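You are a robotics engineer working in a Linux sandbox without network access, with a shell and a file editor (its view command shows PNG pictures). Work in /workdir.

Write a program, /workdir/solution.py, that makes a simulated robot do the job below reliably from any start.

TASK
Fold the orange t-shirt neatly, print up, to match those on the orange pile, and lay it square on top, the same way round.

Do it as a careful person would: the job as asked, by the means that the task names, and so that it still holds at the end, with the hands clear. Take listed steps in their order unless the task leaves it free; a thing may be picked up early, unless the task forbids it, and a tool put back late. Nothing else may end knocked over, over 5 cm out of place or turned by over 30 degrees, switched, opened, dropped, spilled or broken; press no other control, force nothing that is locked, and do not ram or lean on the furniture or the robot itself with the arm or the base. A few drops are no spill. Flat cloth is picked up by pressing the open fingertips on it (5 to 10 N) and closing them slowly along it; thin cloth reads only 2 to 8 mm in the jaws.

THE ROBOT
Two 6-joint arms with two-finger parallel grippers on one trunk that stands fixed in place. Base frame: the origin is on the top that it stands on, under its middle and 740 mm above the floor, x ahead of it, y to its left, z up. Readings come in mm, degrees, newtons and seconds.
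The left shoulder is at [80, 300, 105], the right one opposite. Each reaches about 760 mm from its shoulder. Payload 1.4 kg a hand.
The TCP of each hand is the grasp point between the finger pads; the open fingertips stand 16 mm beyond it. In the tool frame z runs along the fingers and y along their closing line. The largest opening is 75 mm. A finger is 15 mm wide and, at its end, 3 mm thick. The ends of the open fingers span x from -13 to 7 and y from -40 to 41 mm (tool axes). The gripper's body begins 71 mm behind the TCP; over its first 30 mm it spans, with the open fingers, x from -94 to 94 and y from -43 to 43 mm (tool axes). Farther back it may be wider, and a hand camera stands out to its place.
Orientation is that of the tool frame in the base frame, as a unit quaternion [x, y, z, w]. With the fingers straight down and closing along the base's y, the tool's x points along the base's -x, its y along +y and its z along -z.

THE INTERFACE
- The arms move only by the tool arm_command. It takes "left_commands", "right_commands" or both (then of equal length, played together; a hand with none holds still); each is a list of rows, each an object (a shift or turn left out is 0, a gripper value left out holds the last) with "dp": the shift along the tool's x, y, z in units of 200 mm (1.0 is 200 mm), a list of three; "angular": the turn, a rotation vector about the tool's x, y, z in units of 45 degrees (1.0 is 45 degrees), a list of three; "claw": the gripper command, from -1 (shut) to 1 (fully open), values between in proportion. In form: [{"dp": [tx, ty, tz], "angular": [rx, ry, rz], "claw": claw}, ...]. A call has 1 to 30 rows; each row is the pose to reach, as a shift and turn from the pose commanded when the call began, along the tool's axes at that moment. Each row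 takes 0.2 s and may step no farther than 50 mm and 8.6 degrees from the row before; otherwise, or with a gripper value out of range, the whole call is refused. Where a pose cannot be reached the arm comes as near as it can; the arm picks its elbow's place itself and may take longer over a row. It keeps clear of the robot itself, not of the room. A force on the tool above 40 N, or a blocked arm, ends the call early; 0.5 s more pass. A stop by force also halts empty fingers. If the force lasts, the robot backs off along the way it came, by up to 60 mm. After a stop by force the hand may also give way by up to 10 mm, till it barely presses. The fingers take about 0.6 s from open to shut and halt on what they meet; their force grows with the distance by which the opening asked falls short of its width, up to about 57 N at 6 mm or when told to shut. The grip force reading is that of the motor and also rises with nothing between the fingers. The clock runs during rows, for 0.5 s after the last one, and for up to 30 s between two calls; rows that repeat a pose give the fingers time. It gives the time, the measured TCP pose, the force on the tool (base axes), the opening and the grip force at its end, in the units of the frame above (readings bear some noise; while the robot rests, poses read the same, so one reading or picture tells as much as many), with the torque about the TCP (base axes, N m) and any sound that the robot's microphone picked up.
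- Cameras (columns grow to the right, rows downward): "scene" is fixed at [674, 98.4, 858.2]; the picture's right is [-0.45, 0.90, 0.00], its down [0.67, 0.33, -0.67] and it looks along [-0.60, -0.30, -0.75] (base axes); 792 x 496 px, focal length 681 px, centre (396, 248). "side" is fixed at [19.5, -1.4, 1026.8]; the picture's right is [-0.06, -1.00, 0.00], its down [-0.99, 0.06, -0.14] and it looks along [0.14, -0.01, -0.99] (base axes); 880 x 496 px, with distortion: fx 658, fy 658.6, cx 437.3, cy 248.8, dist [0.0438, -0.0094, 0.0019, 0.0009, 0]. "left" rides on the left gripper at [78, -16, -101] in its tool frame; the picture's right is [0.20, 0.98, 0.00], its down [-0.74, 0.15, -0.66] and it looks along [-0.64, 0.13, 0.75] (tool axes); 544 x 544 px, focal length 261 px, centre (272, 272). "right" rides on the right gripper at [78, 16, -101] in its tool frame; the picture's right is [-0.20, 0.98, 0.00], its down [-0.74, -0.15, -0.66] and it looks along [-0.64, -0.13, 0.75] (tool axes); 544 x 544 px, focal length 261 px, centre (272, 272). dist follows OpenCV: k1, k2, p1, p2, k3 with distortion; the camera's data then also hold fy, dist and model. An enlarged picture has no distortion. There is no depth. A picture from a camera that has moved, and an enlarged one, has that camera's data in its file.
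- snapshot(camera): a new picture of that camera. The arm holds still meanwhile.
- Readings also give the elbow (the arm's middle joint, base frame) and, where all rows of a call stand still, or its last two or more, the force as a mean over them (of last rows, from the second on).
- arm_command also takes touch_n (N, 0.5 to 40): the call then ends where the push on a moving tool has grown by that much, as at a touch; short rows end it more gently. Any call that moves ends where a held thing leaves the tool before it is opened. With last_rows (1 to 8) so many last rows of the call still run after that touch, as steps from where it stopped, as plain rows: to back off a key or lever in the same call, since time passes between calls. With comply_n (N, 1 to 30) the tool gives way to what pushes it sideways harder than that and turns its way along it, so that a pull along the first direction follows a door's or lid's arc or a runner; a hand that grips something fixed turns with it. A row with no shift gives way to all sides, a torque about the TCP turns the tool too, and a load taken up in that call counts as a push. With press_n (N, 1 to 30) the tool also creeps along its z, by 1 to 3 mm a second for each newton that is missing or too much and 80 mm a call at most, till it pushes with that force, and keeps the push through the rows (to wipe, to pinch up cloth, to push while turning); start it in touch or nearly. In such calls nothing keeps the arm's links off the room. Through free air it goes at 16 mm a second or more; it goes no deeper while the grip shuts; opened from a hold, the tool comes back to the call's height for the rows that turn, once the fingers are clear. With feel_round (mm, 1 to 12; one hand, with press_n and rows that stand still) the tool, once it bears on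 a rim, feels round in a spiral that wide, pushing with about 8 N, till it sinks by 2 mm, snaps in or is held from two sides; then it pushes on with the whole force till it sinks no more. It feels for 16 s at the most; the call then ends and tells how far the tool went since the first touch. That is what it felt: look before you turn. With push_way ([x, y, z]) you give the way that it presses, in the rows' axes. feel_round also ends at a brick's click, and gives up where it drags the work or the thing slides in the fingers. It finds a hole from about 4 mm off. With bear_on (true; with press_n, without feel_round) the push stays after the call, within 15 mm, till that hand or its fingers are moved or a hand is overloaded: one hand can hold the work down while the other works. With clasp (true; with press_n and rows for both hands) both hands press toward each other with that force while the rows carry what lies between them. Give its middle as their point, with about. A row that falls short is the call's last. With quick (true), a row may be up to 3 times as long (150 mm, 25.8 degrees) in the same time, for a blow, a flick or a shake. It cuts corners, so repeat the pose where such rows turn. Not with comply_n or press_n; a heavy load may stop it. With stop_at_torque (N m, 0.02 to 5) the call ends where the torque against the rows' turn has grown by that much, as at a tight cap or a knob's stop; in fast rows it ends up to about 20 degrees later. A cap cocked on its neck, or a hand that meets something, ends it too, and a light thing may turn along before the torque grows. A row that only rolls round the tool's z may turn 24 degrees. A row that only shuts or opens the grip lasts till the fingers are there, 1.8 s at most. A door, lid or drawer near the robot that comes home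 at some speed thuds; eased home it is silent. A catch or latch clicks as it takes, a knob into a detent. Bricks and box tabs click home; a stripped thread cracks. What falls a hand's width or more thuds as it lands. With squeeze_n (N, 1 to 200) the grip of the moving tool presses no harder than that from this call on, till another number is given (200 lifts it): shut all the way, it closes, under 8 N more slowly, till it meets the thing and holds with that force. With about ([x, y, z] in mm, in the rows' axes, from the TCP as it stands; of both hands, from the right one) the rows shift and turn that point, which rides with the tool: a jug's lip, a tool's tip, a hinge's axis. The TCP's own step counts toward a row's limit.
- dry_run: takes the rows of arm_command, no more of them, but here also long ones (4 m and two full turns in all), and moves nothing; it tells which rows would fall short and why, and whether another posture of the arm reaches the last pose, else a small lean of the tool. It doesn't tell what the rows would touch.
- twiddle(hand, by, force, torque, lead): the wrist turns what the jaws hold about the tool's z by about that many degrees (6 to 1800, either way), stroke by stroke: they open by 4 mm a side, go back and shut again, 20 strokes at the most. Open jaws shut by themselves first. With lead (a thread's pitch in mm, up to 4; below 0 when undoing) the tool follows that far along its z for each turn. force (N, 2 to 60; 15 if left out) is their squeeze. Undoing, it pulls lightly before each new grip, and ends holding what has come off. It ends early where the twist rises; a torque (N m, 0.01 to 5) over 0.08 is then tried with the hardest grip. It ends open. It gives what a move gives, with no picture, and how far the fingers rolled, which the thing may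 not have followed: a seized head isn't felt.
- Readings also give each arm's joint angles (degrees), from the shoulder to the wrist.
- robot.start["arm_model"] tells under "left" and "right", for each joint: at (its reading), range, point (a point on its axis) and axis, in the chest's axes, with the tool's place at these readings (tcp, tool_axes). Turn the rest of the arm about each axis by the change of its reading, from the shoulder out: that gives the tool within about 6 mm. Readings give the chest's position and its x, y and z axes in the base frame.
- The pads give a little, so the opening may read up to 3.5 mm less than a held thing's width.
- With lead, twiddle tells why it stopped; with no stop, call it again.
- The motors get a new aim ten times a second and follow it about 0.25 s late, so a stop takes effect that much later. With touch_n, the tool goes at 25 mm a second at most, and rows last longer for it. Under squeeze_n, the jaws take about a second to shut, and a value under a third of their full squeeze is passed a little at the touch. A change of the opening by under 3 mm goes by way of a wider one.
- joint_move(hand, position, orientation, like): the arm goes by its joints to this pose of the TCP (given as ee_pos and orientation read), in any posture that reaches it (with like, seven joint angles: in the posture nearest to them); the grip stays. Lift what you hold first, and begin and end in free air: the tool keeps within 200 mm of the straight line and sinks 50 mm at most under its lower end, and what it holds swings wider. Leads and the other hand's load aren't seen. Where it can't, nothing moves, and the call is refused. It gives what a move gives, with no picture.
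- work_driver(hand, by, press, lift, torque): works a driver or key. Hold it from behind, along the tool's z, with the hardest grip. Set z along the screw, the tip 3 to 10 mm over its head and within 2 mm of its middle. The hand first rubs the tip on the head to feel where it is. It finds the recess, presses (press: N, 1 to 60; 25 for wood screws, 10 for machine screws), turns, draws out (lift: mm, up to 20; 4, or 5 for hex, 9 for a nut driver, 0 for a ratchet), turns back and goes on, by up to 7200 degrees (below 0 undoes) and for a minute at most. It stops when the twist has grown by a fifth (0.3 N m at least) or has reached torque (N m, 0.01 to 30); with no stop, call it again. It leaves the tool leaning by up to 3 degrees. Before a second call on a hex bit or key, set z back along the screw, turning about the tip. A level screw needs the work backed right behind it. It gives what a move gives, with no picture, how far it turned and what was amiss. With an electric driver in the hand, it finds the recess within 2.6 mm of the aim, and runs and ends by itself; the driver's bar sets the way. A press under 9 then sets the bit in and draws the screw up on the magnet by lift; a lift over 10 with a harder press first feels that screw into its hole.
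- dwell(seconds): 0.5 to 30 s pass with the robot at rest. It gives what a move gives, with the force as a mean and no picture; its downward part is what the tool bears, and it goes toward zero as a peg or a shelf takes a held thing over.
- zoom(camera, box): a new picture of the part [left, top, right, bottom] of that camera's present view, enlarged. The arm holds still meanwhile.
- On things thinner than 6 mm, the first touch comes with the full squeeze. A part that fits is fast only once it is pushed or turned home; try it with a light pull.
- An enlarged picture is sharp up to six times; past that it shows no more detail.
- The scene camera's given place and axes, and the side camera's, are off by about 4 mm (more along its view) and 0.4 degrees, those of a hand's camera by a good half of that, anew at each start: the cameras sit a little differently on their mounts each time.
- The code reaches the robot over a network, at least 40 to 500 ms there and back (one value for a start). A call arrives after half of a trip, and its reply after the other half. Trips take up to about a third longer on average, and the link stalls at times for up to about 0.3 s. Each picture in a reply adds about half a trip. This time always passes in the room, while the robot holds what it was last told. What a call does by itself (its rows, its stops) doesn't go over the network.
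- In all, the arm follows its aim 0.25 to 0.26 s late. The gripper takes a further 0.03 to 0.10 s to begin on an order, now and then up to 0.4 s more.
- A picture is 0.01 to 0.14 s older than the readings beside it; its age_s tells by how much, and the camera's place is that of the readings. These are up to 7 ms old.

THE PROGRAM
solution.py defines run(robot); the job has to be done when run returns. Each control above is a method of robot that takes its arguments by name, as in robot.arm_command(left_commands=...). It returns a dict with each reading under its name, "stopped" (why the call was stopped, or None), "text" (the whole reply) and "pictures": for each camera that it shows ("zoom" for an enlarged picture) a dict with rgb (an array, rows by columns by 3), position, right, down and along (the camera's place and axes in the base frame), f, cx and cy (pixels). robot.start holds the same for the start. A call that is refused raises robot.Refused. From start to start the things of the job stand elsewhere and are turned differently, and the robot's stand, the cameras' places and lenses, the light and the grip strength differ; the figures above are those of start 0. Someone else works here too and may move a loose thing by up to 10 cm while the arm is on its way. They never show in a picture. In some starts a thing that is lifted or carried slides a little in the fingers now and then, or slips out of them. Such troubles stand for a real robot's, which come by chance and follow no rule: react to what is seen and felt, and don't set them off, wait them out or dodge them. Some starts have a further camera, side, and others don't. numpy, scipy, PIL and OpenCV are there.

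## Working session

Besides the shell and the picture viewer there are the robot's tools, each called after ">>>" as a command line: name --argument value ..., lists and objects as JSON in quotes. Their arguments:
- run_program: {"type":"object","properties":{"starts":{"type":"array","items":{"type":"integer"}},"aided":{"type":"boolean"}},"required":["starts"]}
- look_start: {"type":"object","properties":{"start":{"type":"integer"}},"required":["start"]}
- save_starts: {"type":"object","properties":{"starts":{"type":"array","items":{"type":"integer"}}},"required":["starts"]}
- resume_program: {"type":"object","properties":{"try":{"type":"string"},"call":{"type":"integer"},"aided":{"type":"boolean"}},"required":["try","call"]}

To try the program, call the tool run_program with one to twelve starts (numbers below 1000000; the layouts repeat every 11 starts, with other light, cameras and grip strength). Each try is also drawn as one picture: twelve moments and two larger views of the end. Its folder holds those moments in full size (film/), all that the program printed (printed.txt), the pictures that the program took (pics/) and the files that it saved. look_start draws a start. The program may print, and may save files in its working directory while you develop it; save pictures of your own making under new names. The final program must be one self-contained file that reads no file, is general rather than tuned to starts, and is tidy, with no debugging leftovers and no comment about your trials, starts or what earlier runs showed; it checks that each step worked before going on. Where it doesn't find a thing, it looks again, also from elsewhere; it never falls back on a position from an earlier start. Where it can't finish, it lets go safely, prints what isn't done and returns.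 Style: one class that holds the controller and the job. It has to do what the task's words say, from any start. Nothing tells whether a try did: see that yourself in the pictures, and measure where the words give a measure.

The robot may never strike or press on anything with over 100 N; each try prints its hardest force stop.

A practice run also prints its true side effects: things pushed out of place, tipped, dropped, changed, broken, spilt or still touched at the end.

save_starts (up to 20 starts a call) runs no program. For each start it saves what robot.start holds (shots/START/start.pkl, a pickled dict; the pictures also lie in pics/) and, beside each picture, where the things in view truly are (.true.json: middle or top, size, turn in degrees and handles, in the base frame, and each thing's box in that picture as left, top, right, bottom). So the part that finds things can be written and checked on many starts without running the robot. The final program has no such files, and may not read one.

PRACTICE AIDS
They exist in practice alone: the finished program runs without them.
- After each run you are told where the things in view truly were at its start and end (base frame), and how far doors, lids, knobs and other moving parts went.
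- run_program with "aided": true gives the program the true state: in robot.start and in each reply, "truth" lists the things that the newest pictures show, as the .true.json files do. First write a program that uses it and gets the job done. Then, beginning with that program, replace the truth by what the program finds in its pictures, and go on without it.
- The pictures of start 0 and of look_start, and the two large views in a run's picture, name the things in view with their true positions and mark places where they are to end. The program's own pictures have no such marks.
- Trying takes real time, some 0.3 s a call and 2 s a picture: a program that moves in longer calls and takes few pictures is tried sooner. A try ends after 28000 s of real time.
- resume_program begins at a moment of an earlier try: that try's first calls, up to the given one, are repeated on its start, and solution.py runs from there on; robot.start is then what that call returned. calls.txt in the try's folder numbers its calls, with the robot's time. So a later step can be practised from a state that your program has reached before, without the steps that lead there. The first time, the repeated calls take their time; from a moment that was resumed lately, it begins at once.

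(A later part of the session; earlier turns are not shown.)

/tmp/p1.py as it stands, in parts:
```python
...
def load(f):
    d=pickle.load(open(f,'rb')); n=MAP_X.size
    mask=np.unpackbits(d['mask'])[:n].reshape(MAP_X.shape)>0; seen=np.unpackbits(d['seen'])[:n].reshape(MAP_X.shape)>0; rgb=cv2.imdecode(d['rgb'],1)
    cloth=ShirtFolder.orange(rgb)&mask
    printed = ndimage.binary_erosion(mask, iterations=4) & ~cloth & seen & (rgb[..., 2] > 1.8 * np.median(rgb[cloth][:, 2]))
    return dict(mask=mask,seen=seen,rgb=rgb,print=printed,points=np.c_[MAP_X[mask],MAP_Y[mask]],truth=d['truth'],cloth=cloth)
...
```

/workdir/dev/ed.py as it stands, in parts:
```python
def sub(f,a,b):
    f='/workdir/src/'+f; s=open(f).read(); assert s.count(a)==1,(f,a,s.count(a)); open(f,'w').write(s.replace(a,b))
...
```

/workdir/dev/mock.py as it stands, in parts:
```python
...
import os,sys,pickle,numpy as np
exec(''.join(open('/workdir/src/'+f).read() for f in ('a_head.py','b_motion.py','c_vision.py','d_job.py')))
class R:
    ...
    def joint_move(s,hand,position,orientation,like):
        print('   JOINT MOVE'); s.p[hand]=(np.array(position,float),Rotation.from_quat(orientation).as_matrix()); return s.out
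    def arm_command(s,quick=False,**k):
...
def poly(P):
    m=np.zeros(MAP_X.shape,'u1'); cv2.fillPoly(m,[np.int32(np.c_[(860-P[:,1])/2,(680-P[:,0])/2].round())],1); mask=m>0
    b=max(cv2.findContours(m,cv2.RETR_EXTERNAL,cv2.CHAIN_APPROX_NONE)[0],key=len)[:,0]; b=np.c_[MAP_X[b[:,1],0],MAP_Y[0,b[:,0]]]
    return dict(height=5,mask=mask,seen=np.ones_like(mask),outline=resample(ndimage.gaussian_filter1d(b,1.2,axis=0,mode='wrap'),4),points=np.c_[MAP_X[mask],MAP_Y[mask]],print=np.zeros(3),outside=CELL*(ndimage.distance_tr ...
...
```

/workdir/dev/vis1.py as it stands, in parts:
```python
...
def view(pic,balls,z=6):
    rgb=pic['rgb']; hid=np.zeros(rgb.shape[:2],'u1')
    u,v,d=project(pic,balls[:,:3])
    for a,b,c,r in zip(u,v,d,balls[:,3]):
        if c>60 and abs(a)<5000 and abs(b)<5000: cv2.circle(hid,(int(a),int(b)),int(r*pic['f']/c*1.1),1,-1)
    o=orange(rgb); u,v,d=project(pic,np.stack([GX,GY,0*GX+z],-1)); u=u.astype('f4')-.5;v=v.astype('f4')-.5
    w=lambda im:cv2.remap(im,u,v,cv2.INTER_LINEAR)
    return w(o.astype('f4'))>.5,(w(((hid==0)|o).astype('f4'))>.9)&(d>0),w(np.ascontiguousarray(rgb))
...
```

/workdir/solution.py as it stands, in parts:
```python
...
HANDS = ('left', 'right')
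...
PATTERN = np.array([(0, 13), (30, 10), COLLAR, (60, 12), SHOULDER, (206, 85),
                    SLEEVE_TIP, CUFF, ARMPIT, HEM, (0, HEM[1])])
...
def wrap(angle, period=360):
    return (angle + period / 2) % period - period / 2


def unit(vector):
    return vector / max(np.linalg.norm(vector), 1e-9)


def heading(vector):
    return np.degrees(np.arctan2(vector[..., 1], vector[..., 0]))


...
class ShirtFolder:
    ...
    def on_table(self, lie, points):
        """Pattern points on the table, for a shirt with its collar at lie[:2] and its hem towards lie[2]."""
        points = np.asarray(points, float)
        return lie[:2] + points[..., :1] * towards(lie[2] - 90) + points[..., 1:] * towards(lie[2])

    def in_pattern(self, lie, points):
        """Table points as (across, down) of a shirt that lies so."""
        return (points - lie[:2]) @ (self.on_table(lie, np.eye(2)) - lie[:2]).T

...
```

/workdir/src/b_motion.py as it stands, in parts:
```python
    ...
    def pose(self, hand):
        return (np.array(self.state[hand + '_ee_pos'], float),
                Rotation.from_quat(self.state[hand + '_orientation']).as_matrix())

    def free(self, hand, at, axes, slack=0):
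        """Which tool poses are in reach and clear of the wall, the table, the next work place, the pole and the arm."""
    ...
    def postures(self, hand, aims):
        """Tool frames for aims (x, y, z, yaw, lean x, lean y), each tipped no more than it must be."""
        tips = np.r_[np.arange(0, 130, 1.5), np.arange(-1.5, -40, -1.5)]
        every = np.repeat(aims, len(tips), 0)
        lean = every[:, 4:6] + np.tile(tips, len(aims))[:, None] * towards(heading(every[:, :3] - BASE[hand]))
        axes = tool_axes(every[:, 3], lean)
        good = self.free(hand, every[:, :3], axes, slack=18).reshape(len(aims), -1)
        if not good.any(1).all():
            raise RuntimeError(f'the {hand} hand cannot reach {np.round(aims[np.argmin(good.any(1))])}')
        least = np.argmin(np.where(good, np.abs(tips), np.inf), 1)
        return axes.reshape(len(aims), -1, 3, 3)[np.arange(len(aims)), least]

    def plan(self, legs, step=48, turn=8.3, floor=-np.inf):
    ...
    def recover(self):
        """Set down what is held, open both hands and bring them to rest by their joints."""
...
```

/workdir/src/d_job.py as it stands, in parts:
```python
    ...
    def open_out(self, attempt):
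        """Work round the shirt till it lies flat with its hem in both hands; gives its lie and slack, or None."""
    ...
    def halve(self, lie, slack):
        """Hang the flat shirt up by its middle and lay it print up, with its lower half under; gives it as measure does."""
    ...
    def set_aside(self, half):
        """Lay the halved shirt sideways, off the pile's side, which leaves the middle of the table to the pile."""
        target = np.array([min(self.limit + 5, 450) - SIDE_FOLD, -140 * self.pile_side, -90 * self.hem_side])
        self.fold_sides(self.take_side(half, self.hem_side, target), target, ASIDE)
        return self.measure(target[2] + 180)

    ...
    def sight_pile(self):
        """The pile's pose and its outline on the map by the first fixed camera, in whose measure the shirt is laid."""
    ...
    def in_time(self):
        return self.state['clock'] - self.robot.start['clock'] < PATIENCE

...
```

```bash
cd /workdir; cat > /tmp/e4.py <<'EOF'
exec(open('/workdir/dev/ed.py').read())
sub('b_motion.py','''        good = self.free(hand, every[:, :3], axes, slack=18).reshape(len(aims), -1)
        if not good.any(1).all():
            raise RuntimeError(f'the {hand} hand cannot reach {np.round(aims[np.argmin(good.any(1))])}')
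        least = np.argmin(np.where(good, np.abs(tips), np.inf), 1)
        return axes.reshape(len(aims), -1, 3, 3)[np.arange(len(aims)), least]
''','''        for slack in (18, 34):
            good = self.free(hand, every[:, :3], axes, slack).reshape(len(aims), -1)
            if good.any(1).all():
                least = np.argmin(np.where(good, np.abs(tips), np.inf), 1)
                return axes.reshape(len(aims), -1, 3, 3)[np.arange(len(aims)), least]
        raise RuntimeError(f'the {hand} hand cannot reach {np.round(aims[np.argmin(good.any(1))])}')
''')
EOF
python3 /tmp/e4.py; cp src/z_dev.py dev/z_dev_old.py; cat > src/z_dev.py <<'EOF'


import os, sys, pickle, time, traceback
PATIENCE=650
class Spy:
    def __init__(s,robot): s.r=robot; s.start=robot.start; s.Refused=robot.Refused; s.n=0; s.f=open('log.txt','w'); s.t0=time.time(); s.clock=0
    def say(s,*a): print(*[np.round(x,1).tolist() if isinstance(x,(np.ndarray,float,np.floating)) else x for x in a],file=s.f,flush=True)
    def __getattr__(s,name):
        def call(**k):
            r=getattr(s.r,name)(**k); s.n+=1; s.clock=r.get('clock') or s.clock
            odd=[l[:260] for l in r['text'].split('\n') if not l.startswith(('left_','right_','left joints','right joints','stops so','chest','clock','truth'))]
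            if name=='arm_command':
                fr=sys._getframe(); names=[]
                while fr: names.append(fr.f_code.co_name); fr=fr.f_back
                hs=[h for h in HANDS if h+'_commands' in k]
                s.say('#%d'%s.n,'/'.join([n for n in names if n not in('call','move','wrapped')][:2][::-1]),len(k[hs[0]+'_commands']),'t=%.0f/%.0f'%(s.clock,time.time()-s.t0),*['%s%s F%s w%s'%(h[0],np.int_(r[h+'_ee_pos']).tolist(),np.int_(r[h+'_contact_force']).tolist(),r[h+'_grip_width']) for h in hs],odd or '')
            elif name not in('snapshot','zoom') and 'every row' not in r['text']: s.say('#%d'%s.n,name,odd)
            return r
        return call
class Dev(ShirtFolder):
    def px(s,p): return int((860-p[1])/2),int((680-p[0])/2)
    def flush(s):
        if getattr(s,'im',None) is not None: cv2.imwrite(s.imname,s.im[20:330,230:630])
    def look(s,*a):
        v=super().look(*a); r=s.robot; who=sys._getframe(1).f_code.co_name
        s.im=np.ascontiguousarray(v['rgb'][...,::-1]); s.imname='v%03d_%s.png'%(r.n,who)
        r.say('   look',who,'area',v['mask'].sum()*4,'print',v['print'].sum())
        pickle.dump(dict(mask=np.packbits(v['mask']),seen=np.packbits(v['seen']),rgb=cv2.imencode('.jpg',v['rgb'],[1,97])[1],truth=None,edge=s.edge,wall=s.wall),open(s.imname[:-3]+'pkl','wb'))
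        s.flush(); return v
    def fit_pattern(s,v,down):
        lie,k,b,sl=super().fit_pattern(v,down); s.robot.say('   fit',down,lie,float(k),float(b),float(sl))
        if b<55:
            P=np.vstack([PATTERN[::-1]*[-1,1],PATTERN]); P=P-np.outer(P[:,1]>260,[0,k])
            cv2.polylines(s.im,[np.array([s.px(p) for p in s.on_table(lie,P)])],False,(0,255,0),1); cv2.putText(s.im,'%.0f %.0f %.0f'%(k,b,sl),(470,45),0,.7,(0,255,255),1); s.flush()
        return lie,k,b,sl
    def find_fold(s,view,lie):
        o=super().find_fold(view,lie); fr=sys._getframe(1)
        if fr.f_code.co_name!='measure' or fr.f_locals.get('_')==2:
            across,along=s.in_pattern(lie,view['points']).T; top=np.percentile(along[np.abs(across)<75],.3)
            s.robot.say('   NOTE fold',fr.f_code.co_name,'up',s.face_up,'lower',s.lower[s.face_up],'lie',lie,'slope',o[0]*57,'top',top,'bottom',o[1],'wavy',o[2],'across',across.min(),across.max())
        return o
    def take_side(s,*a):
        o=super().take_side(*a); s.robot.say('   NOTE hold',{h:(round(o[h]['along']),round(o[h]['spare']),np.int_(o[h]['error']).tolist()) for h in HANDS}); return o
    def pinch_any(s,*c,**k):
        for g in c[0].values(): cv2.circle(s.im,s.px(g[0]),6,(255,255,0),2)
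        s.flush(); o=super().pinch_any(*c,**k)
        if not o: s.robot.say('   NOPINCH',c)
        return o
    def hang_up(s,*a,**k):
        if s.robot.clock>PATIENCE+40 and a[0]>500: raise TimeoutError
        o=super().hang_up(*a,**k); s.robot.say('   span',o); return o
    def pinch(s,goals,*a):
        ok=super().pinch(goals,*a); s.robot.say('   PINCH',ok,*[(h,np.int_(g['at'][:2]).tolist(),int(g.get('yaw',0)),np.int_(g.get('lean',0)).tolist()) for h,g in goals.items()]); return ok
    def read_print(s,p,near,top):
        o=super().read_print(p,near,top); n=s.robot.n; cv2.imwrite('h%03d.jpg'%n,p['rgb'][...,::-1]); pickle.dump(dict(p=p,near=near,top=top,pose={h:s.pose(h) for h in HANDS}),open('h%03d.pkl'%n,'wb'))
        s.robot.say('   read',o[0],o[1],o[2] is not None and len(o[2])*4); return o
    def aim_error(s,hand,view,spot):
        snap=s.snapshot; p=snap(hand); s.snapshot=lambda c:p; o=super().aim_error(hand,view,spot); del s.snapshot; n=s.robot.n
        pickle.dump(dict(p=p,mask=view['mask'],spot=spot,hand=hand,pose={h:s.pose(h) for h in HANDS}),open('a%03d.pkl'%n,'wb')); s.robot.say('   aim',hand,o); return o
    def locate_pile(s,*a):
        o=super().locate_pile(*a); s.robot.say('   located',s.pile); return o
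    def push(s,b,e):
        w=unit((e-b['at'])[:2]); s.robot.say('   push',int(heading(w)),int(np.linalg.norm(e-b['at'])-35),'skew',int(wrap(heading(w)-s.pile[2],90)),'lean',int(round(np.linalg.norm(b['lean'])*np.sign(b['lean']@w))),'from',s.pile); super().push(b,e)
    def next_stroke(s,goal):
        s.robot.say('   route',goal); return super().next_stroke(goal)
    def feel_table(s,*a):
        o=super().feel_table(*a); s.robot.say('   floor',o); return o
    def attempt(s,step,*a):
        try: return step(*a)
        except (RuntimeError,s.robot.Refused) as e:
            s.robot.say('   TROUBLE',step.__name__,str(e)[:200]); print('Trouble %.0f:'%s.robot.clock,step.__name__,str(e)[:100]); s.recover()
    def job(s):
        o=super().job(); print('t',s.robot.clock); return o
    def stack(s,half):
        o=super().stack(half); s.robot.say('   SQUARE',o,s.offset); print('square',o,'at',int(s.robot.clock)); return o
    def place_print(s,p,half,pose):
        o=super().place_print(p,half,pose); s.robot.say('   print',*o); s.pics.append(p); return o
    def misfit(s,half,target,before,*a):
        s.pics=[]; o=super().misfit(half,target,before,*a); print('lie',round(o[0]),np.int_(o[1])); s.robot.say('   NOTE lie',*o,target,*a)
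        pickle.dump(dict(pics=s.pics,target=target,before=np.packbits(before),half=dict(half,view=dict(print=half['view']['print'])),pose={h:s.pose(h) for h in HANDS}),open('m%03d.pkl'%s.robot.n,'wb')); return o
    def out_of_the_way(s,*a):
        o=super().out_of_the_way(*a)
        if o: s.robot.say('   DETOUR',o)
        return o
    def find_pile(s):
        o=super().find_pile()
        s.robot.say('edge',s.edge,s.wall,s.pile,s.pile_side,s.hem_side); return o
def run(robot):
    spy=Spy(robot)
    try: Dev(spy).run()
    except TimeoutError: print('out of time')
    except Exception: print(traceback.format_exc()[-700:])
EOF
cat src/{a_head,b_motion,c_vision,d_job,z_dev}.py > solution.py; python3 -c "
import ast;ast.parse(open('solution.py').read())"; TILT=10 ONLY="4" python3 dev/mockx.py | cut -c1-150 | grep -v "pinch\|push"
cat > /tmp/smoke.py <<'EOF'
# smoke test of the wrappers and of open_out/measure on recorded pictures
import os,sys,pickle,json,glob
os.makedirs('/tmp/sm',exist_ok=True); os.chdir('/tmp/sm')
exec(open('/workdir/dev/mock.py').read().split("def poly(")[0]); exec(open('/workdir/src/z_dev.py').read())
from PIL import Image
def pic(f):
    j=json.load(open(f[:-4]+'.json')); j['rgb']=np.array(Image.open(f).convert('RGB')); return j
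r=R(pickle.load(open('/workdir/shots/0/start.pkl','rb'))); r.verbose=False
print(json.load(open(sorted(glob.glob('/workdir/runs/038_start53/pics/*side.json'))[3])))
print(' '.join(os.path.basename(f)[:-4] for f in sorted(glob.glob('/workdir/runs/038_start53/pics/*.png'))))
EOF
python3 /tmp/smoke.py; ls runs/038_start53/v*.png
```

```text
== 4 (497, inf, (271, 509, 182)) 180
  half [287.4  59.   30. ] 239.576304177565 38.449801776984955
   ka 23 gap 66 lean [57, 57] [('left', [476, -48, 51], -90, [5, -36]), ('right', [475, -247, 53], 89, [12, -3])]
  aside [ 353. -142.   90.] [ 184. -262.] [458. -18.]
   ka 27 gap 55 lean [75, 77] [('left', [245, 12, 93], 5, [19, -23]), ('right', [443, 6, 91], 2, [-9, 41])]
  stack True [330.2 135.2 182. ]
  back True [271. 509. 182.] 297
{'position': [173.9, -57.6, 1030.7], 'right': [0.9995, 0.0315, 0.0], 'down': [0.0313, -0.9932, -0.1122], 'along': [-0.0035, 0.1122, -0.9937], 'f': 483.1, 'cx': 437.3, 'cy': 248.8, 'fy': 483.6, 'dist': [0.0438, -0.0094, 0.0019, 0.0009, 0], 'model': 'radial', 'age_s': 0.034}
000_left 000_right 000_scene 000_side 008_side 009_scene 010_side 011_scene 013_right 016_side 017_scene 026_side 027_scene 040_side 041_scene 052_side 053_scene 070_side 071_scene 088_side 089_scene 105_side 106_scene 120_side 121_scene 127_side 128_scene 129_zoom 130_zoom 133_left 134_right 143_scene 149_side 150_scene 151_zoom 152_zoom 155_left 156_right 172_zoom 173_zoom 179_side 180_scene 181_zoom 182_zoom 184_right 186_right 199_right 201_right 217_right 219_right 234_right 236_right 238_side 239_scene 240_zoom 241_zoom 242_side 245_left 246_right 253_zoom 254_zoom 265_zoom 266_zoom 267_side 268_scene 271_zoom 272_zoom 283_zoom 284_zoom 285_side 286_scene 289_zoom 290_zoom 301_zoom 302_zoom 303_side 304_scene 307_zoom 308_zoom 319_zoom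 320_zoom 321_side 322_scene 328_right 330_right 332_zoom 333_zoom 334_side 335_scene 351_right 353_right 370_right 372_right 384_right 387_right 389_zoom
runs/038_start53/v015_open_out.png
runs/038_start53/v023_take_ends.png
runs/038_start53/v034_take_ends.png
runs/038_start53/v043_open_out.png
runs/038_start53/v057_open_out.png
runs/038_start53/v072_open_out.png
runs/038_start53/v087_open_out.png
runs/038_start53/v100_open_out.png
runs/038_start53/v106_turn_hem_up.png
runs/038_start53/v126_measure.png
runs/038_start53/v154_measure.png
runs/038_start53/v209_measure.png
```

```bash
cd /workdir; cat > /tmp/smoke.py <<'EOF'
import os,sys,pickle,json,glob
os.makedirs('/tmp/sm',exist_ok=True); os.chdir('/tmp/sm')
exec(open('/workdir/dev/mock.py').read().split("def poly(")[0]); exec(open('/workdir/src/z_dev.py').read())
from PIL import Image
D='/workdir/runs/038_start53/pics/'
def pic(f):
    j=json.load(open(D+f+'.json')); j={k:np.array(v) if isinstance(v,list) else v for k,v in j.items()}; j['rgb']=np.array(Image.open(D+f+'.png').convert('RGB')); return j
r=R(pickle.load(open('/workdir/shots/0/start.pkl','rb'))); r.verbose=False; r.span=340
ac=r.arm_command
def arm_command(**k):
    o=ac(**k); o.update(clock=r.t,left_contact_force=[0,0,0],right_contact_force=[0,0,0]); return o
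r.arm_command=arm_command
cur={}
r.snapshot=lambda camera:dict(text='',pictures={camera:pic(cur[camera])})
F=Dev(Spy(r)); F.edge=F.wall=600; F.limit=544; F.pile=np.array([111,-567,-20.]); F.recover()
cur.update(side='120_side',scene='121_scene',left='133_left',right='134_right')
F.out_of_the_way=lambda *a:{}; F.find_hem=lambda v:[np.array([480.,150]),np.array([480.,-150])]; F.lay_across=lambda:True
o=F.open_out(0); print(o,F.face_up)
F.release(); F.pinch_any({'left':([200,150],-45),'right':([200,-150],45)})
ld=F.release; seq=iter([('127_side','128_scene'),('149_side','150_scene'),('179_side','180_scene'),('238_side','239_scene')])
def release(*a,**k):
    ld(*a,**k); cur['side'],cur['scene']=next(seq)
F.release=release
h=F.halve(*o); print(h['pose'],h['length']); cur.update(left='155_left',right='156_right'); h=F.set_aside(h); print(h['pose'],h['length'])
F.pile=np.array([318,-195,-20.]); cur.update(side='242_side',scene='239_scene'); t,b=F.sight_pile(); print(t); cur.update(side='321_side',scene='322_scene'); print(F.misfit(h,t,b)); print(F.in_time())
F.prepare=lambda a:None; F.survey_table=lambda:0; F.find_pile=lambda:1; F.run()
F.prepare=lambda a:h; F.stack=lambda h:True; F.home=1; F.return_pile=lambda:True; F.run()
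EOF
python3 /tmp/smoke.py 2>&1 | tail -20; grep -v "^#" /tmp/sm/log.txt | cut -c1-200
```

```text
   JOINT MOVE
   JOINT MOVE
   JOINT MOVE
   JOINT MOVE
  call 3 gap 508@0 low 63 bad [0, 1] ([320, 345, 360], 43) ([408, -298, 360], 43) 
  call 3 gap 514@0 low 63 bad [0, 4] ([320, 345, 360], 43) ([408, -298, 360], 43) 
  call 3 gap 477@3 low 63 bad [0, 4] ([373, 288, 297], 43) ([408, -298, 360], 43) 
   JOINT MOVE
   JOINT MOVE
Traceback (most recent call last):
  File "/tmp/smoke.py", line 15, in <module>
    F=Dev(Spy(r)); F.edge=F.wall=600; F.limit=544; F.pile=np.array([111,-567,-20.]); F.recover()
                                                                                     ~~~~~~~~~^^
  File "<string>", line 328, in recover
RuntimeError: an arm is stuck
```

```bash
cd /workdir; sed -i "s/s.p\[hand\]=(np.array(position,float),Rotation.from_quat(orientation).as_matrix()); return s.out/s.p[hand]=(np.array(position,float),Rotation.from_quat(orientation).as_matrix()); s.out=dict(s.out,**{hand+'_ee_pos':s.p[hand][0],hand+'_orientation':orientation}); return s.out/" dev/mock.py; python3 /tmp/smoke.py 2>&1 | grep -v JOINT | tail -20; grep -v "^#" /tmp/sm/log.txt | cut -c1-200
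```

```text
(array([545.09863569, -19.79969764, 177.47328696]), np.float64(29.25615867630455)) False
Traceback (most recent call last):
  File "/tmp/smoke.py", line 24, in <module>
    h=F.halve(*o); print(h['pose'],h['length']); cur.update(left='155_left',right='156_right'); h=F.set_aside(h); print(h['pose'],h['length'])
  File "<string>", line 1002, in halve
  File "<string>", line 902, in lay_down
  File "<string>", line 225, in move
  File "<string>", line 200, in plan
  File "<string>", line 178, in postures
RuntimeError: the right hand cannot reach [ 187. -298.  312.   75.    0.   10.    0.]
   look open_out area 139916 print 0
   PINCH None ('left', [462, 138], 33, [8, 5]) ('right', [465, -135], -43, [7, -6])
   look open_out area 141704 print 0
   fit 180 [545.1, -19.8, 177.5] 29.3 31.5 27.1
   PINCH None ('left', [199, 150], -45, [3, -3]) ('right', [199, -150], 44, [3, 3])
   look turn_hem_up area 86132 print 0
   NOTE fold turn_hem_up up False lower 0.0 lie [545.1, -19.8, 177.5] slope 0.8 top -6.1 bottom 229.5 wavy 1.4 across -222.5 228.4
   aim left [-0.8, 3.1]
   aim right [2.4, 0.9]
   PINCH None ('left', [327, 119], -92, [0, -9]) ('right', [316, -143], 87, [0, 9])
   span 631.6
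```

```bash
cd /workdir; sed -i "s/^o=F.open_out(0)/F.hang_up=lambda z,creased=False:(F.move({h:{'at':[385,SIDE[h]*135,z]} for h in HANDS}),270)[1]\no=F.open_out(0)/" /tmp/smoke.py; python3 /tmp/smoke.py 2>&1 | grep -v JOINT | tail -20; grep -v "^#" /tmp/sm/log.txt | cut -c1-200 | tail -n +10
```

```text
(array([545.09863569, -19.79969764, 177.47328696]), np.float64(29.25615867630455)) False
[332.09523908 -73.21749268 157.14100747] 246.28696930363606
[362.03759224 154.35889863  90.61617932] 236.59087552788088
[ 351.52723215 -180.18434851  -17.71008081]
lie 7 [0 1 0]
(np.float64(6.908812925297497), array([ 0.62671901,  1.39160912, -0.36177814]))
True
t 98.40000000000002
Not done: the shirt could not be folded neatly and is not on the pile.
t 103.20000000000003
The shirt lies folded on its pile.
   PINCH None ('left', [327, 119], -92, [0, -9]) ('right', [316, -143], 87, [0, 9])
   look measure area 94368 print 1145
   NOTE fold measure up False lower 0.0 lie [235.4, -32.4, -22.9] slope 0.0 top -18.2 bottom 228.1 wavy 1.1 across -251.5 250.4
   aim left [1.6, 8.2]
   aim right [3.1, 7.2]
   PINCH None ('left', [282, 43], -22, [36, -15]) ('right', [458, -29], -22, [18, -7])
   NOTE hold {'left': (83, 0, [1, -8]), 'right': (-104, 0, [0, -7])}
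   look measure area 61164 print 1117
   NOTE fold measure up False lower 0.0 lie [360.9, 260.3, 270.6] slope 0.0 top -12.3 bottom 224.3 wavy 2.6 across -108.6 172.5
   read [283.5, -153.2] -17.7 42596
   print [-2.0, 4.0, 1.0] 0.6
   print [-6.0, 6.0, 4.5] 0.1
   NOTE lie 6.9 [0.6, 1.4, -0.4] [351.5, -180.2, -17.7]
```

>>> run_program --starts '[65,66,67,68,69,70,71,72,73,74,75,76]' --aided false

```text
start 65: the program ran to its end; ended at 1008 s after 538 calls; force stops 0; side effects: none; picture: runs/039_start65/film.png
truly, at the start (base frame, mm): orange t-shirt middle [189.0, -148.0, 30.0], its own corners (two of the hem, then the upper outer ends) [[115.0, -117.0, 2.0], [174.0, -175.0, 4.0], [165.0, -232.0, 1.0], [147.0, -52.0, 1.0]], the middle of its top edge [284.0, -187.0, 9.0], 18% lying open; folded orange t-shirt middle [186.0, -527.0, 10.0], turned -62.0 degrees; folded orange t-shirt middle [180.0, -536.0, 31.0], turned -60.0 degrees
truly, at the end (base frame, mm): orange t-shirt middle [168.0, -519.0, 53.0], its own corners (two of the hem, then the upper outer ends) [[238.0, -447.0, 43.0], [312.0, -501.0, 42.0], [199.0, -458.0, 42.0], [204.0, -548.0, 58.0]], the middle of its top edge [259.0, -444.0, 45.0], 28% lying open; folded orange t-shirt middle [178.0, -504.0, 31.0], turned -55.0 degrees; folded orange t-shirt middle [180.0, -499.0, 10.0], turned -59.0 degrees
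Trouble 266: prepare the shirt did not fold neatly in half
Trouble 354: prepare the hem did not come to lie on the collar
Trouble 398: prepare the hem did not come to lie on the collar
Trouble 439: prepare the hem did not come to lie on the collar
Trouble 479: prepare the hem did not come to lie on the collar
Trouble 510: prepare the right hand cannot reach [  49. -190.  130.   -0.    0.    0.    0.]
lie 18 [14 -1  1]
lie 9 [ 0 -7  4]
lie 10 [0 0 3]
square True at 876
t 1008.0
The shirt lies folded on its pile.

start 66: the program ran to its end; ended at 617 s after 352 calls; force stops 0; side effects: none; picture: runs/039_start66/film.png
truly, at the start (base frame, mm): orange t-shirt middle [146.0, 12.0, 30.0], its own corners (two of the hem, then the upper outer ends) [[224.0, -6.0, 2.0], [156.0, 41.0, 4.0], [154.0, 98.0, 1.0], [205.0, -75.0, 1.0]], the middle of its top edge [46.0, 32.0, 9.0], 18% lying open; folded orange t-shirt middle [205.0, 520.0, 31.0], turned 90.0 degrees; folded orange t-shirt middle [196.0, 516.0, 10.0], turned 88.0 degrees
truly, at the end (base frame, mm): orange t-shirt middle [210.0, 509.0, 52.0], its own corners (two of the hem, then the upper outer ends) [[95.0, 427.0, 47.0], [125.0, 536.0, 43.0], [220.0, 483.0, 43.0], [201.0, 537.0, 47.0]], the middle of its top edge [82.0, 506.0, 42.0], 30% lying open; folded orange t-shirt middle [210.0, 514.0, 31.0], turned 90.0 degrees; folded orange t-shirt middle [205.0, 511.0, 10.0], turned 90.0 degrees
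lie 22 [  6 -12   3]
lie 26 [ 0 -6  2]
lie 22 [3 2 4]
lie 22 [4 0 1]
lie 20 [6 7 3]
square True at 530
t 617.4
The shirt lies folded on its pile.

start 67: the program ran to its end; ended at 891 s after 437 calls; force stops 0; side effects: club pile was pushed out of place; picture: runs/039_start67/film.png
truly, at the start (base frame, mm): orange t-shirt middle [162.0, -102.0, 30.0], its own corners (two of the hem, then the upper outer ends) [[82.0, -91.0, 2.0], [154.0, -132.0, 4.0], [160.0, -189.0, 1.0], [96.0, -20.0, 1.0]], the middle of its top edge [263.0, -115.0, 9.0], 18% lying open; folded orange t-shirt middle [112.0, -540.0, 10.0], turned -63.0 degrees; folded orange t-shirt middle [106.0, -549.0, 31.0], turned -60.0 degrees
truly, at the end (base frame, mm): orange t-shirt middle [343.0, -206.0, 54.0], its own corners (two of the hem, then the upper outer ends) [[413.0, -106.0, 51.0], [364.0, -175.0, 52.0], [340.0, -172.0, 49.0], [379.0, -235.0, 53.0]], the middle of its top edge [455.0, -129.0, 40.0], 30% lying open; folded orange t-shirt middle [354.0, -198.0, 31.0], turned -59.0 degrees; folded orange t-shirt middle [346.0, -209.0, 10.0], turned -60.0 degrees
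lie 15 [ 8 -1  0]
lie 16 [3 0 2]
lie 13 [1 1 1]
lie 13 [2 0 1]
square True at 886
t 891.2
Not done: the pile is not back in its place.

start 68: the program ran to its end; ended at 510 s after 281 calls; force stops 0; side effects: none; picture: runs/039_start68/film.png
truly, at the start (base frame, mm): orange t-shirt middle [183.0, -132.0, 30.0], its own corners (two of the hem, then the upper outer ends) [[120.0, -82.0, 2.0], [161.0, -153.0, 4.0], [137.0, -205.0, 1.0], [168.0, -28.0, 1.0]], the middle of its top edge [264.0, -194.0, 9.0], 18% lying open
truly, at the end (base frame, mm): orange t-shirt middle [109.0, -557.0, 53.0], its own corners (two of the hem, then the upper outer ends) [[229.0, -460.0, 40.0], [191.0, -521.0, 43.0], [173.0, -550.0, 42.0], [64.0, -580.0, 50.0]], the middle of its top edge [224.0, -535.0, 53.0], 29% lying open; folded orange t-shirt middle [132.0, -565.0, 31.0], turned -85.0 degrees; folded orange t-shirt middle [145.0, -558.0, 10.0], turned -88.0 degrees
truly, parts that move: brown mailer right inner wall turns from 90 (shut) to 0 (open) degrees: 0 at the start, 0 to 0 on the way, 0 at the end
lie 12 [-4  5 -1]
lie 20 [-5  8 -2]
square True at 420
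t 509.9
The shirt lies folded on its pile.

start 69: the program ran to its end; ended at 399 s after 225 calls; force stops 0; side effects: club pile was pushed out of place; picture: runs/039_start69/film.png
truly, at the start (base frame, mm): orange t-shirt middle [195.0, -38.0, 30.0], its own corners (two of the hem, then the upper outer ends) [[123.0, -3.0, 2.0], [179.0, -64.0, 4.0], [167.0, -120.0, 1.0], [158.0, 60.0, 1.0]], the middle of its top edge [288.0, -81.0, 9.0], 17% lying open; folded orange t-shirt middle [202.0, -584.0, 10.0], turned -105.0 degrees; folded orange t-shirt middle [192.0, -582.0, 31.0], turned -103.0 degrees
truly, at the end (base frame, mm): orange t-shirt middle [259.0, 205.0, 35.0], its own corners (two of the hem, then the upper outer ends) [[357.0, 179.0, 32.0], [272.0, 177.0, 53.0], [265.0, 144.0, 10.0], [284.0, 185.0, 5.0]], the middle of its top edge [277.0, 225.0, 60.0], 17% lying open; folded orange t-shirt middle [294.0, -139.0, 31.0], turned -98.0 degrees; folded orange t-shirt middle [300.0, -150.0, 10.0], turned -99.0 degrees
Trouble 304: stack a move ended early (it fell short)
Trouble 348: return_pile a move ended early (it fell short)
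Trouble 368: return_pile a move ended early (it fell short)
Trouble 391: return_pile a move ended early (it fell short)
t 398.9
Not done: the pile is not back in its place, and the shirt is not square on it.

start 70: the program ran to its end; ended at 699 s after 372 calls; force stops 0; side effects: club tee is still touched; picture: runs/039_start70/film.png
truly, at the start (base frame, mm): orange t-shirt middle [198.0, 67.0, 30.0], its own corners (two of the hem, then the upper outer ends) [[278.0, 77.0, 2.0], [198.0, 98.0, 4.0], [178.0, 151.0, 1.0], [282.0, 4.0, 1.0]], the middle of its top edge [97.0, 53.0, 9.0], 17% lying open; folded orange t-shirt middle [271.0, 509.0, 31.0], turned 92.0 degrees; folded orange t-shirt middle [263.0, 504.0, 10.0], turned 89.0 degrees; flash card pack middle [319.0, -685.0, 9.0], turned 97.0 degrees
truly, at the end (base frame, mm): orange t-shirt middle [211.0, 31.0, 19.0], its own corners (two of the hem, then the upper outer ends) [[108.0, 157.0, 37.0], [153.0, -147.0, 15.0], [392.0, -79.0, 38.0], [101.0, 155.0, 31.0]], the middle of its top edge [244.0, 85.0, 4.0], 34% lying open; folded orange t-shirt middle [263.0, 504.0, 10.0], turned 89.0 degrees; folded orange t-shirt middle [271.0, 509.0, 31.0], turned 92.0 degrees
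Trouble 292: prepare the print does not show
Trouble 576: prepare the print does not show
out of time

start 71: the program ran to its end; ended at 545 s after 293 calls; force stops 0; side effects: none; picture: runs/039_start71/film.png
truly, at the start (base frame, mm): orange t-shirt middle [221.0, -67.0, 30.0], its own corners (two of the hem, then the upper outer ends) [[142.0, -79.0, 2.0], [222.0, -98.0, 4.0], [244.0, -150.0, 1.0], [135.0, -7.0, 1.0]], the middle of its top edge [322.0, -50.0, 9.0], 18% lying open; folded orange t-shirt middle [193.0, -545.0, 10.0], turned -62.0 degrees; folded orange t-shirt middle [187.0, -554.0, 31.0], turned -59.0 degrees
truly, at the end (base frame, mm): orange t-shirt middle [170.0, -574.0, 56.0], its own corners (two of the hem, then the upper outer ends) [[235.0, -462.0, 43.0], [220.0, -520.0, 43.0], [177.0, -564.0, 53.0], [180.0, -597.0, 62.0]], the middle of its top edge [270.0, -492.0, 47.0], 27% lying open; folded orange t-shirt middle [191.0, -564.0, 31.0], turned -50.0 degrees; folded orange t-shirt middle [195.0, -538.0, 10.0], turned -50.0 degrees
lie 7 [2 0 1]
lie 12 [0 8 3]
square True at 434
t 545.2
The shirt lies folded on its pile.

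start 72: the program ran to its end; ended at 539 s after 333 calls; force stops 1, the hardest at 40 N; side effects: none; picture: runs/039_start72/film.png
truly, at the start (base frame, mm): orange t-shirt middle [213.0, -55.0, 30.0], its own corners (two of the hem, then the upper outer ends) [[132.0, -50.0, 2.0], [207.0, -85.0, 4.0], [218.0, -141.0, 1.0], [141.0, 22.0, 1.0]], the middle of its top edge [315.0, -59.0, 9.0], 18% lying open; folded orange t-shirt middle [217.0, -523.0, 10.0], turned -77.0 degrees; folded orange t-shirt middle [207.0, -536.0, 31.0], turned -74.0 degrees
truly, at the end (base frame, mm): orange t-shirt middle [196.0, -538.0, 55.0], its own corners (two of the hem, then the upper outer ends) [[287.0, -432.0, 53.0], [277.0, -503.0, 43.0], [251.0, -507.0, 42.0], [201.0, -585.0, 62.0]], the middle of its top edge [307.0, -488.0, 45.0], 29% lying open; folded orange t-shirt middle [213.0, -530.0, 31.0], turned -74.0 degrees; folded orange t-shirt middle [220.0, -522.0, 10.0], turned -75.0 degrees
lie 12 [ 1 -2 -2]
lie 9 [-2 -1 -1]
lie 12 [-5  1  0]
square True at 420
t 539.1
The shirt lies folded on its pile.

start 73: the program ran to its end; ended at 980 s after 562 calls; force stops 0; side effects: none; picture: runs/039_start73/film.png
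truly, at the start (base frame, mm): orange t-shirt middle [207.0, -116.0, 30.0], its own corners (two of the hem, then the upper outer ends) [[134.0, -82.0, 2.0], [191.0, -142.0, 4.0], [180.0, -198.0, 1.0], [169.0, -19.0, 1.0]], the middle of its top edge [301.0, -158.0, 9.0], 18% lying open; folded orange t-shirt middle [248.0, -518.0, 10.0], turned -93.0 degrees; folded orange t-shirt middle [240.0, -520.0, 31.0], turned -91.0 degrees
truly, at the end (base frame, mm): orange t-shirt middle [207.0, -533.0, 57.0], its own corners (two of the hem, then the upper outer ends) [[293.0, -520.0, 51.0], [286.0, -547.0, 43.0], [244.0, -489.0, 46.0], [272.0, -563.0, 55.0]], the middle of its top edge [336.0, -509.0, 43.0], 28% lying open; folded orange t-shirt middle [232.0, -522.0, 31.0], turned -86.0 degrees; folded orange t-shirt middle [233.0, -525.0, 10.0], turned -91.0 degrees
Trouble 312: stack a move ended early (it fell short)
lie 19 [11  0 -3]
lie 8 [-3 -1 -1]
lie 10 [-3  0  0]
square True at 882
t 979.9
The shirt lies folded on its pile.

start 74: the program ran to its end; ended at 922 s after 501 calls; force stops 0; side effects: none; picture: runs/039_start74/film.png
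truly, at the start (base frame, mm): orange t-shirt middle [135.0, -49.0, 30.0], its own corners (two of the hem, then the upper outer ends) [[72.0, 1.0, 2.0], [113.0, -70.0, 4.0], [89.0, -122.0, 1.0], [120.0, 55.0, 1.0]], the middle of its top edge [216.0, -111.0, 9.0], 18% lying open; folded orange t-shirt middle [186.0, -492.0, 10.0], turned -76.0 degrees; folded orange t-shirt middle [176.0, -505.0, 31.0], turned -73.0 degrees
truly, at the end (base frame, mm): orange t-shirt middle [152.0, -521.0, 50.0], its own corners (two of the hem, then the upper outer ends) [[232.0, -469.0, 44.0], [196.0, -503.0, 47.0], [166.0, -505.0, 45.0], [199.0, -532.0, 48.0]], the middle of its top edge [283.0, -465.0, 42.0], 33% lying open; folded orange t-shirt middle [172.0, -510.0, 31.0], turned -74.0 degrees; folded orange t-shirt middle [183.0, -500.0, 10.0], turned -76.0 degrees
Trouble 194: prepare the shirt did not fold neatly in half
Trouble 372: prepare a move ended early (it fell short)
lie 26 [ -5 -18   2]
lie 23 [ 2 -8  0]
lie 20 [ 2 -1  2]
lie 22 [0 0 1]
lie 21 [2 4 0]
square True at 835
t 921.7
The shirt lies folded on its pile.

start 75: the program ran to its end; ended at 960 s after 509 calls; force stops 0; side effects: none; picture: runs/039_start75/film.png
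truly, at the start (base frame, mm): orange t-shirt middle [231.0, -126.0, 30.0], its own corners (two of the hem, then the upper outer ends) [[152.0, -138.0, 2.0], [232.0, -157.0, 4.0], [254.0, -209.0, 1.0], [145.0, -66.0, 1.0]], the middle of its top edge [332.0, -109.0, 9.0], 18% lying open; folded orange t-shirt middle [121.0, -565.0, 10.0], turned -113.0 degrees; folded orange t-shirt middle [111.0, -567.0, 31.0], turned -110.0 degrees
truly, at the end (base frame, mm): orange t-shirt middle [114.0, -565.0, 55.0], its own corners (two of the hem, then the upper outer ends) [[242.0, -537.0, 49.0], [178.0, -614.0, 45.0], [171.0, -574.0, 43.0], [90.0, -597.0, 58.0]], the middle of its top edge [235.0, -601.0, 44.0], 29% lying open; folded orange t-shirt middle [126.0, -570.0, 31.0], turned -111.0 degrees
Trouble 186: prepare the shirt did not fold neatly in half
Trouble 492: prepare the shirt did not fold neatly in half
lie 10 [-2  9 -3]
lie 11 [-2  9 -3]
square True at 877
t 960.4
The shirt lies folded on its pile.

start 76: the program ran to its end; ended at 750 s after 432 calls; force stops 0; side effects: none; picture: runs/039_start76/film.png
truly, at the start (base frame, mm): orange t-shirt middle [189.0, -148.0, 30.0], its own corners (two of the hem, then the upper outer ends) [[115.0, -117.0, 2.0], [174.0, -175.0, 4.0], [165.0, -232.0, 1.0], [147.0, -52.0, 1.0]], the middle of its top edge [284.0, -187.0, 9.0], 18% lying open; folded orange t-shirt middle [186.0, -527.0, 10.0], turned -62.0 degrees; folded orange t-shirt middle [180.0, -536.0, 31.0], turned -60.0 degrees
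truly, at the end (base frame, mm): orange t-shirt middle [318.0, 170.0, 38.0], its own corners (two of the hem, then the upper outer ends) [[268.0, 194.0, 43.0], [259.0, 156.0, 2.0], [342.0, 193.0, 1.0], [278.0, 186.0, 47.0]], the middle of its top edge [305.0, 233.0, 24.0], 14% lying open; folded orange t-shirt middle [184.0, -508.0, 31.0], turned -63.0 degrees; folded orange t-shirt middle [187.0, -504.0, 10.0], turned -67.0 degrees
Trouble 598: stack the arms cannot pass each other
t 749.9
Not done: the shirt could not be folded neatly and is not on the pile.
```

```bash
cd /workdir; cat dev/lg.sh; for s in 67 69 73 74 76; do echo "=== $s"; grep -n -B4 -A1 "TROUBLE" runs/039_start$s/log.txt | cut -c1-420 | tail -34; done; tail -25 runs/039_start67/log.txt | cut -c1-250
```

```text
#!/bin/bash
grep -v -E "push/|feel_table|swing|   read |slabs \[|route|floor|/travel|hang_up/|/release " $1/log.txt | sed "s/STAGE \([a-z0-9]*\).*own_corners/STAGE \1/; s/'lies_open.*top_z/top_z/" | cut -c1-${2:-200}
=== 67
=== 69
166-#161 feel_table/swing 16 t=300/1733 r[132, -59, 100] F[0, 3, 1] w75.1 
167-#162 feel_table/feel_table 5 t=302/1734 r[131, -63, 41] F[0, 0, 2] w75.1 
168-#163 feel_table/feel_table 2 t=303/1735 r[131, -62, 20] F[0, -1, 2] w75.1 
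169-#164 feel_table/feel_table 1 t=304/1736 r[132, -59, 18] F[-2, 0, 10] w74.8 ["right hand out of reach, approached as far as the arm can: row 1 (row 1: the arm would meet the robot's body; short by 5.0 mm and 0.0 degrees)"]
170:   TROUBLE stack a move ended early (it fell short)
171-#165 attempt/recover 3 t=305/1737 l[320, 346, 356] F[0, 0, 1] w44.9 
--
195-#188 feel_table/swing 14 t=345/1879 r[124, -81, 102] F[0, 4, 2] w74.8 
196-#189 feel_table/feel_table 5 t=347/1879 r[123, -84, 42] F[0, 0, 2] w74.8 
197-#190 feel_table/feel_table 2 t=348/1880 r[123, -81, 20] F[0, 0, 2] w74.8 
198-#191 feel_table/feel_table 1 t=348/1881 r[123, -79, 18] F[-2, 0, 10] w74.5 ["right hand out of reach, approached as far as the arm can: row 1 (row 1: the arm would meet the robot's body; short by 5.0 mm and 0.0 degrees)"]
199:   TROUBLE return_pile a move ended early (it fell short)
200-#192 attempt/recover 3 t=350/1882 l[320, 340, 360] F[-1, -1, -4] w44.9 
--
213-#202 feel_table/swing 14 t=365/1895 r[124, -78, 101] F[0, 4, 2] w75.1 
214-#203 feel_table/feel_table 5 t=366/1897 r[123, -84, 42] F[0, 0, 2] w75.1 
215-#204 feel_table/feel_table 2 t=367/1898 r[122, -83, 21] F[0, 0, 2] w75.1 
216-#205 feel_table/feel_table 1 t=368/1898 r[123, -80, 18] F[-2, 0, 9] w74.8 ["right hand out of reach, approached as far as the arm can: row 1 (row 1: the arm would meet the robot's body; short by 5.0 mm and 0.0 degrees)"]
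217:   TROUBLE return_pile a move ended early (it fell short)
218-#206 attempt/recover 3 t=369/1899 l[320, 343, 361] F[-1, -1, -2] w44.9 
--
231-#216 feel_table/swing 16 t=388/1914 r[126, -80, 101] F[1, 3, 1] w74.8 
232-#217 feel_table/feel_table 5 t=389/1915 r[125, -85, 41] F[0, 0, 1] w74.8 
233-#218 feel_table/feel_table 2 t=390/1916 r[125, -83, 20] F[0, 0, 1] w74.8 
234-#219 feel_table/feel_table 1 t=391/1917 r[125, -79, 18] F[-1, 0, 10] w74.5 ["right hand out of reach, approached as far as the arm can: row 1 (row 1: the arm would meet the robot's body; short by 5.0 mm and 0.0 degrees)"]
235:   TROUBLE return_pile a move ended early (it fell short)
236-#220 attempt/recover 3 t=392/1918 l[320, 344, 361] F[0, -1, -1] w44.9 
=== 73
178-#176 feel_table/swing 18 t=308/1573 r[126, -86, 101] F[0, 3, 1] w74.6 
179-#177 feel_table/feel_table 5 t=310/1573 r[125, -93, 40] F[1, 0, 1] w74.6 
180-#178 feel_table/feel_table 2 t=311/1574 r[125, -93, 25] F[0, -1, 10] w74.5 
181-#179 feel_table/feel_table 1 t=312/1575 r[126, -93, 25] F[-2, -2, 18] w74.1 ["right hand out of reach, approached as far as the arm can: row 1 (row 1: the arm would meet the robot's body; short by 6.0 mm and 0.0 degrees)"]
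182:   TROUBLE stack a move ended early (it fell short)
183-#180 attempt/recover 3 t=313/1575 l[322, 344, 360] F[1, 0, 1] w44.7 
=== 74
89-#94 halve/release 5 t=189/1302 l[482, 26, 74] F[0, 0, -1] w44.3 r[357, -247, 78] F[0, 0, -1] w45.0 
90-#96 release/travel 22 t=194/1308 l[325, 346, 363] F[2, -2, 3] w44.3 r[322, -347, 359] F[0, 0, -5] w45.0 
91-   look measure area 89292 print 1120
92-   NOTE fold measure up False lower 0.0 lie [233.7, -35.6, -27.0] slope -0.0 top -24.9 bottom 241.4 wavy 1.3 across -194.4 198.7
93:   TROUBLE prepare the shirt did not fold neatly in half
94-#99 attempt/recover 3 t=196/1311 l[325, 345, 362] F[2, -1, 2] w44.3 
--
180-#187 release/travel 11 t=365/2693 l[320, 343, 360] F[-2, -1, -6] w45.0 r[321, -342, 359] F[-1, 2, -6] w45.3 
181-   look open_out area 35248 print 0
182-#191 <genexpr>/travel 21 t=371/2698 r[127, -194, 73] F[0, 0, 2] w45.3 
183-#192 pinch/pinch 16 t=372/2699 r[124, -193, 70] F[2, 2, 1] w45.3 ["right hand out of reach, approached as far as the arm can: row 1 (row 1: the arm would meet the robot's body; short by 24.0 mm and 0.0 degrees)"]
184:   TROUBLE prepare a move ended early (it fell short)
185-#193 attempt/recover 3 t=373/2700 l[320, 344, 360] F[-1, -1, -5] w45.0 
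=== 76
338-#340 pinch_any/travel 1 t=593/3516 l[266, 203, 70] F[-1, 0, 0] w44.5 r[284, 9, 70] F[3, 2, 2] w44.7 
339-#341 pinch/pinch 16 t=598/3545 l[271, 201, 34] F[0, 0, -2] w5.5 r[285, 20, 35] F[-1, -1, -1] w4.8 
340-   PINCH None ('left', [272, 200], -83, [2, -19]) ('right', [283, 17], 96, [-2, 24])
341-   NOTE hold {'left': (81, 1, [-2, 9]), 'right': (-101, -2, [-15, 0])}
342:   TROUBLE stack the arms cannot pass each other
343-#342 attempt/recover 3 t=601/3557 l[267, 202, 34] F[0, 0, -2] w45.4 
#418 fold_sides/follow 4 t=858/4577 l[396, -94, 107] F[3, -6, 0] w3.7 r[216, -196, 107] F[0, -1, 1] w4.3 
#419 fold_sides/follow 2 t=860/4584 l[389, -80, 85] F[-5, 3, -1] w3.7 r[210, -185, 76] F[1, -1, 2] w4.3 
#420 fold_sides/follow 1 t=860/4590 l[387, -78, 80] F[-3, 1, 1] w3.7 r[210, -185, 76] F[1, -2, 2] w4.3 
   print [2.0, 6.0, 0.5] 0.8
   print [0.0, 0.0, 0.0] -0.0
   NOTE lie 12.5 [1.7, 1.1, 1.4] [358.1, -197.0, 31.3]
#423 stack/fold_sides 7 t=864/4611 l[366, -42, 82] F[-2, 2, -3] w44.6 r[182, -151, 90] F[0, -4, -3] w45.3 
#424 fold_sides/release 5 t=866/4612 l[373, -48, 149] F[-2, 1, -2] w44.6 r[186, -144, 148] F[0, -3, -1] w45.3 
#426 release/travel 30 t=873/4615 l[318, 345, 359] F[-2, -1, -7] w44.6 r[289, -213, 301] F[0, 0, -2] w45.3 
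#427 release/travel 4 t=875/4616 l[318, 345, 360] F[-1, -1, -7] w44.6 r[321, -344, 358] F[-1, 1, -4] w45.3 
#428 overlook/swing 13 t=878/4617 r[281, -287, 299] F[2, 0, 2] w75.0 
   read [305.2, -216.0] 36.0 46432
#430 locate_top/swing 16 t=883/4620 r[329, -205, 134] F[0, 0, 0] w75.0 
   read [311.7, -223.5] 36.4 40364
#432 stack/swing 9 t=886/4621 r[325, -345, 356] F[0, 0, -4] w45.0 
   print [2.0, 4.0, 0.0] 0.8
   print [0.0, 0.0, 0.0] 0.0
   NOTE lie 13.2 [2.1, -0.4, 1.0] [358.1, -197.0, 31.3] [4.6, 1.2, 1.5]
   SQUARE True [26.2, -1.9, 1.5]
   route [104.6, -536.2, 33.2]
#435 slide_pile/swing 2 t=889/4624 r[324, -346, 357] F[0, 1, -3] w45.0 
   route [104.6, -536.2, 33.2]
#436 slide_pile/swing 2 t=890/4625 r[324, -346, 358] F[0, 1, -2] w45.0 
   route [104.6, -536.2, 33.2]
#437 slide_pile/swing 2 t=891/4625 r[324, -346, 358] F[-1, 0, -4] w45.0 
```

```bash
cd /workdir; F=""; for s in 65 66 67 68 71 72 73 74 75; do F="$F $(ls runs/039_start$s/h*.jpg | tail -2 | head -1)"; done; python3 dev/m.py 3 544 $F; cat dev/m.py
```

```text
import sys,cv2,numpy as np,os
def mont(files,out,cols=3,w=600,gain=1.0):
    ims=[]
    for f in files:
        im=cv2.imread(f) if isinstance(f,str) else f
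        im=cv2.resize(im,(w,int(im.shape[0]*w/im.shape[1])),interpolation=cv2.INTER_AREA if im.shape[1]>w else cv2.INTER_CUBIC)
        im=np.clip(im*gain,0,255).astype('u1')
        if isinstance(f,str): cv2.putText(im,os.path.basename(f)[:-4],(4,16),0,0.55,(0,255,0),2)
        ims.append(im)
    rows=[]
    for i in range(0,len(ims),cols):
        r=ims[i:i+cols]; h=max(a.shape[0] for a in r)
        row=np.zeros((h,w*cols,3),'u1')
        for j,a in enumerate(r): row[:a.shape[0],j*w:(j+1)*w]=a
        rows.append(row)
    cv2.imwrite(out,np.vstack(rows),[cv2.IMWRITE_JPEG_QUALITY,90])
if __name__=='__main__':
    mont(sys.argv[3:],'/workdir/v/m.jpg',int(sys.argv[1]),int(sys.argv[2]),float(os.environ.get('G',1.2)))
```

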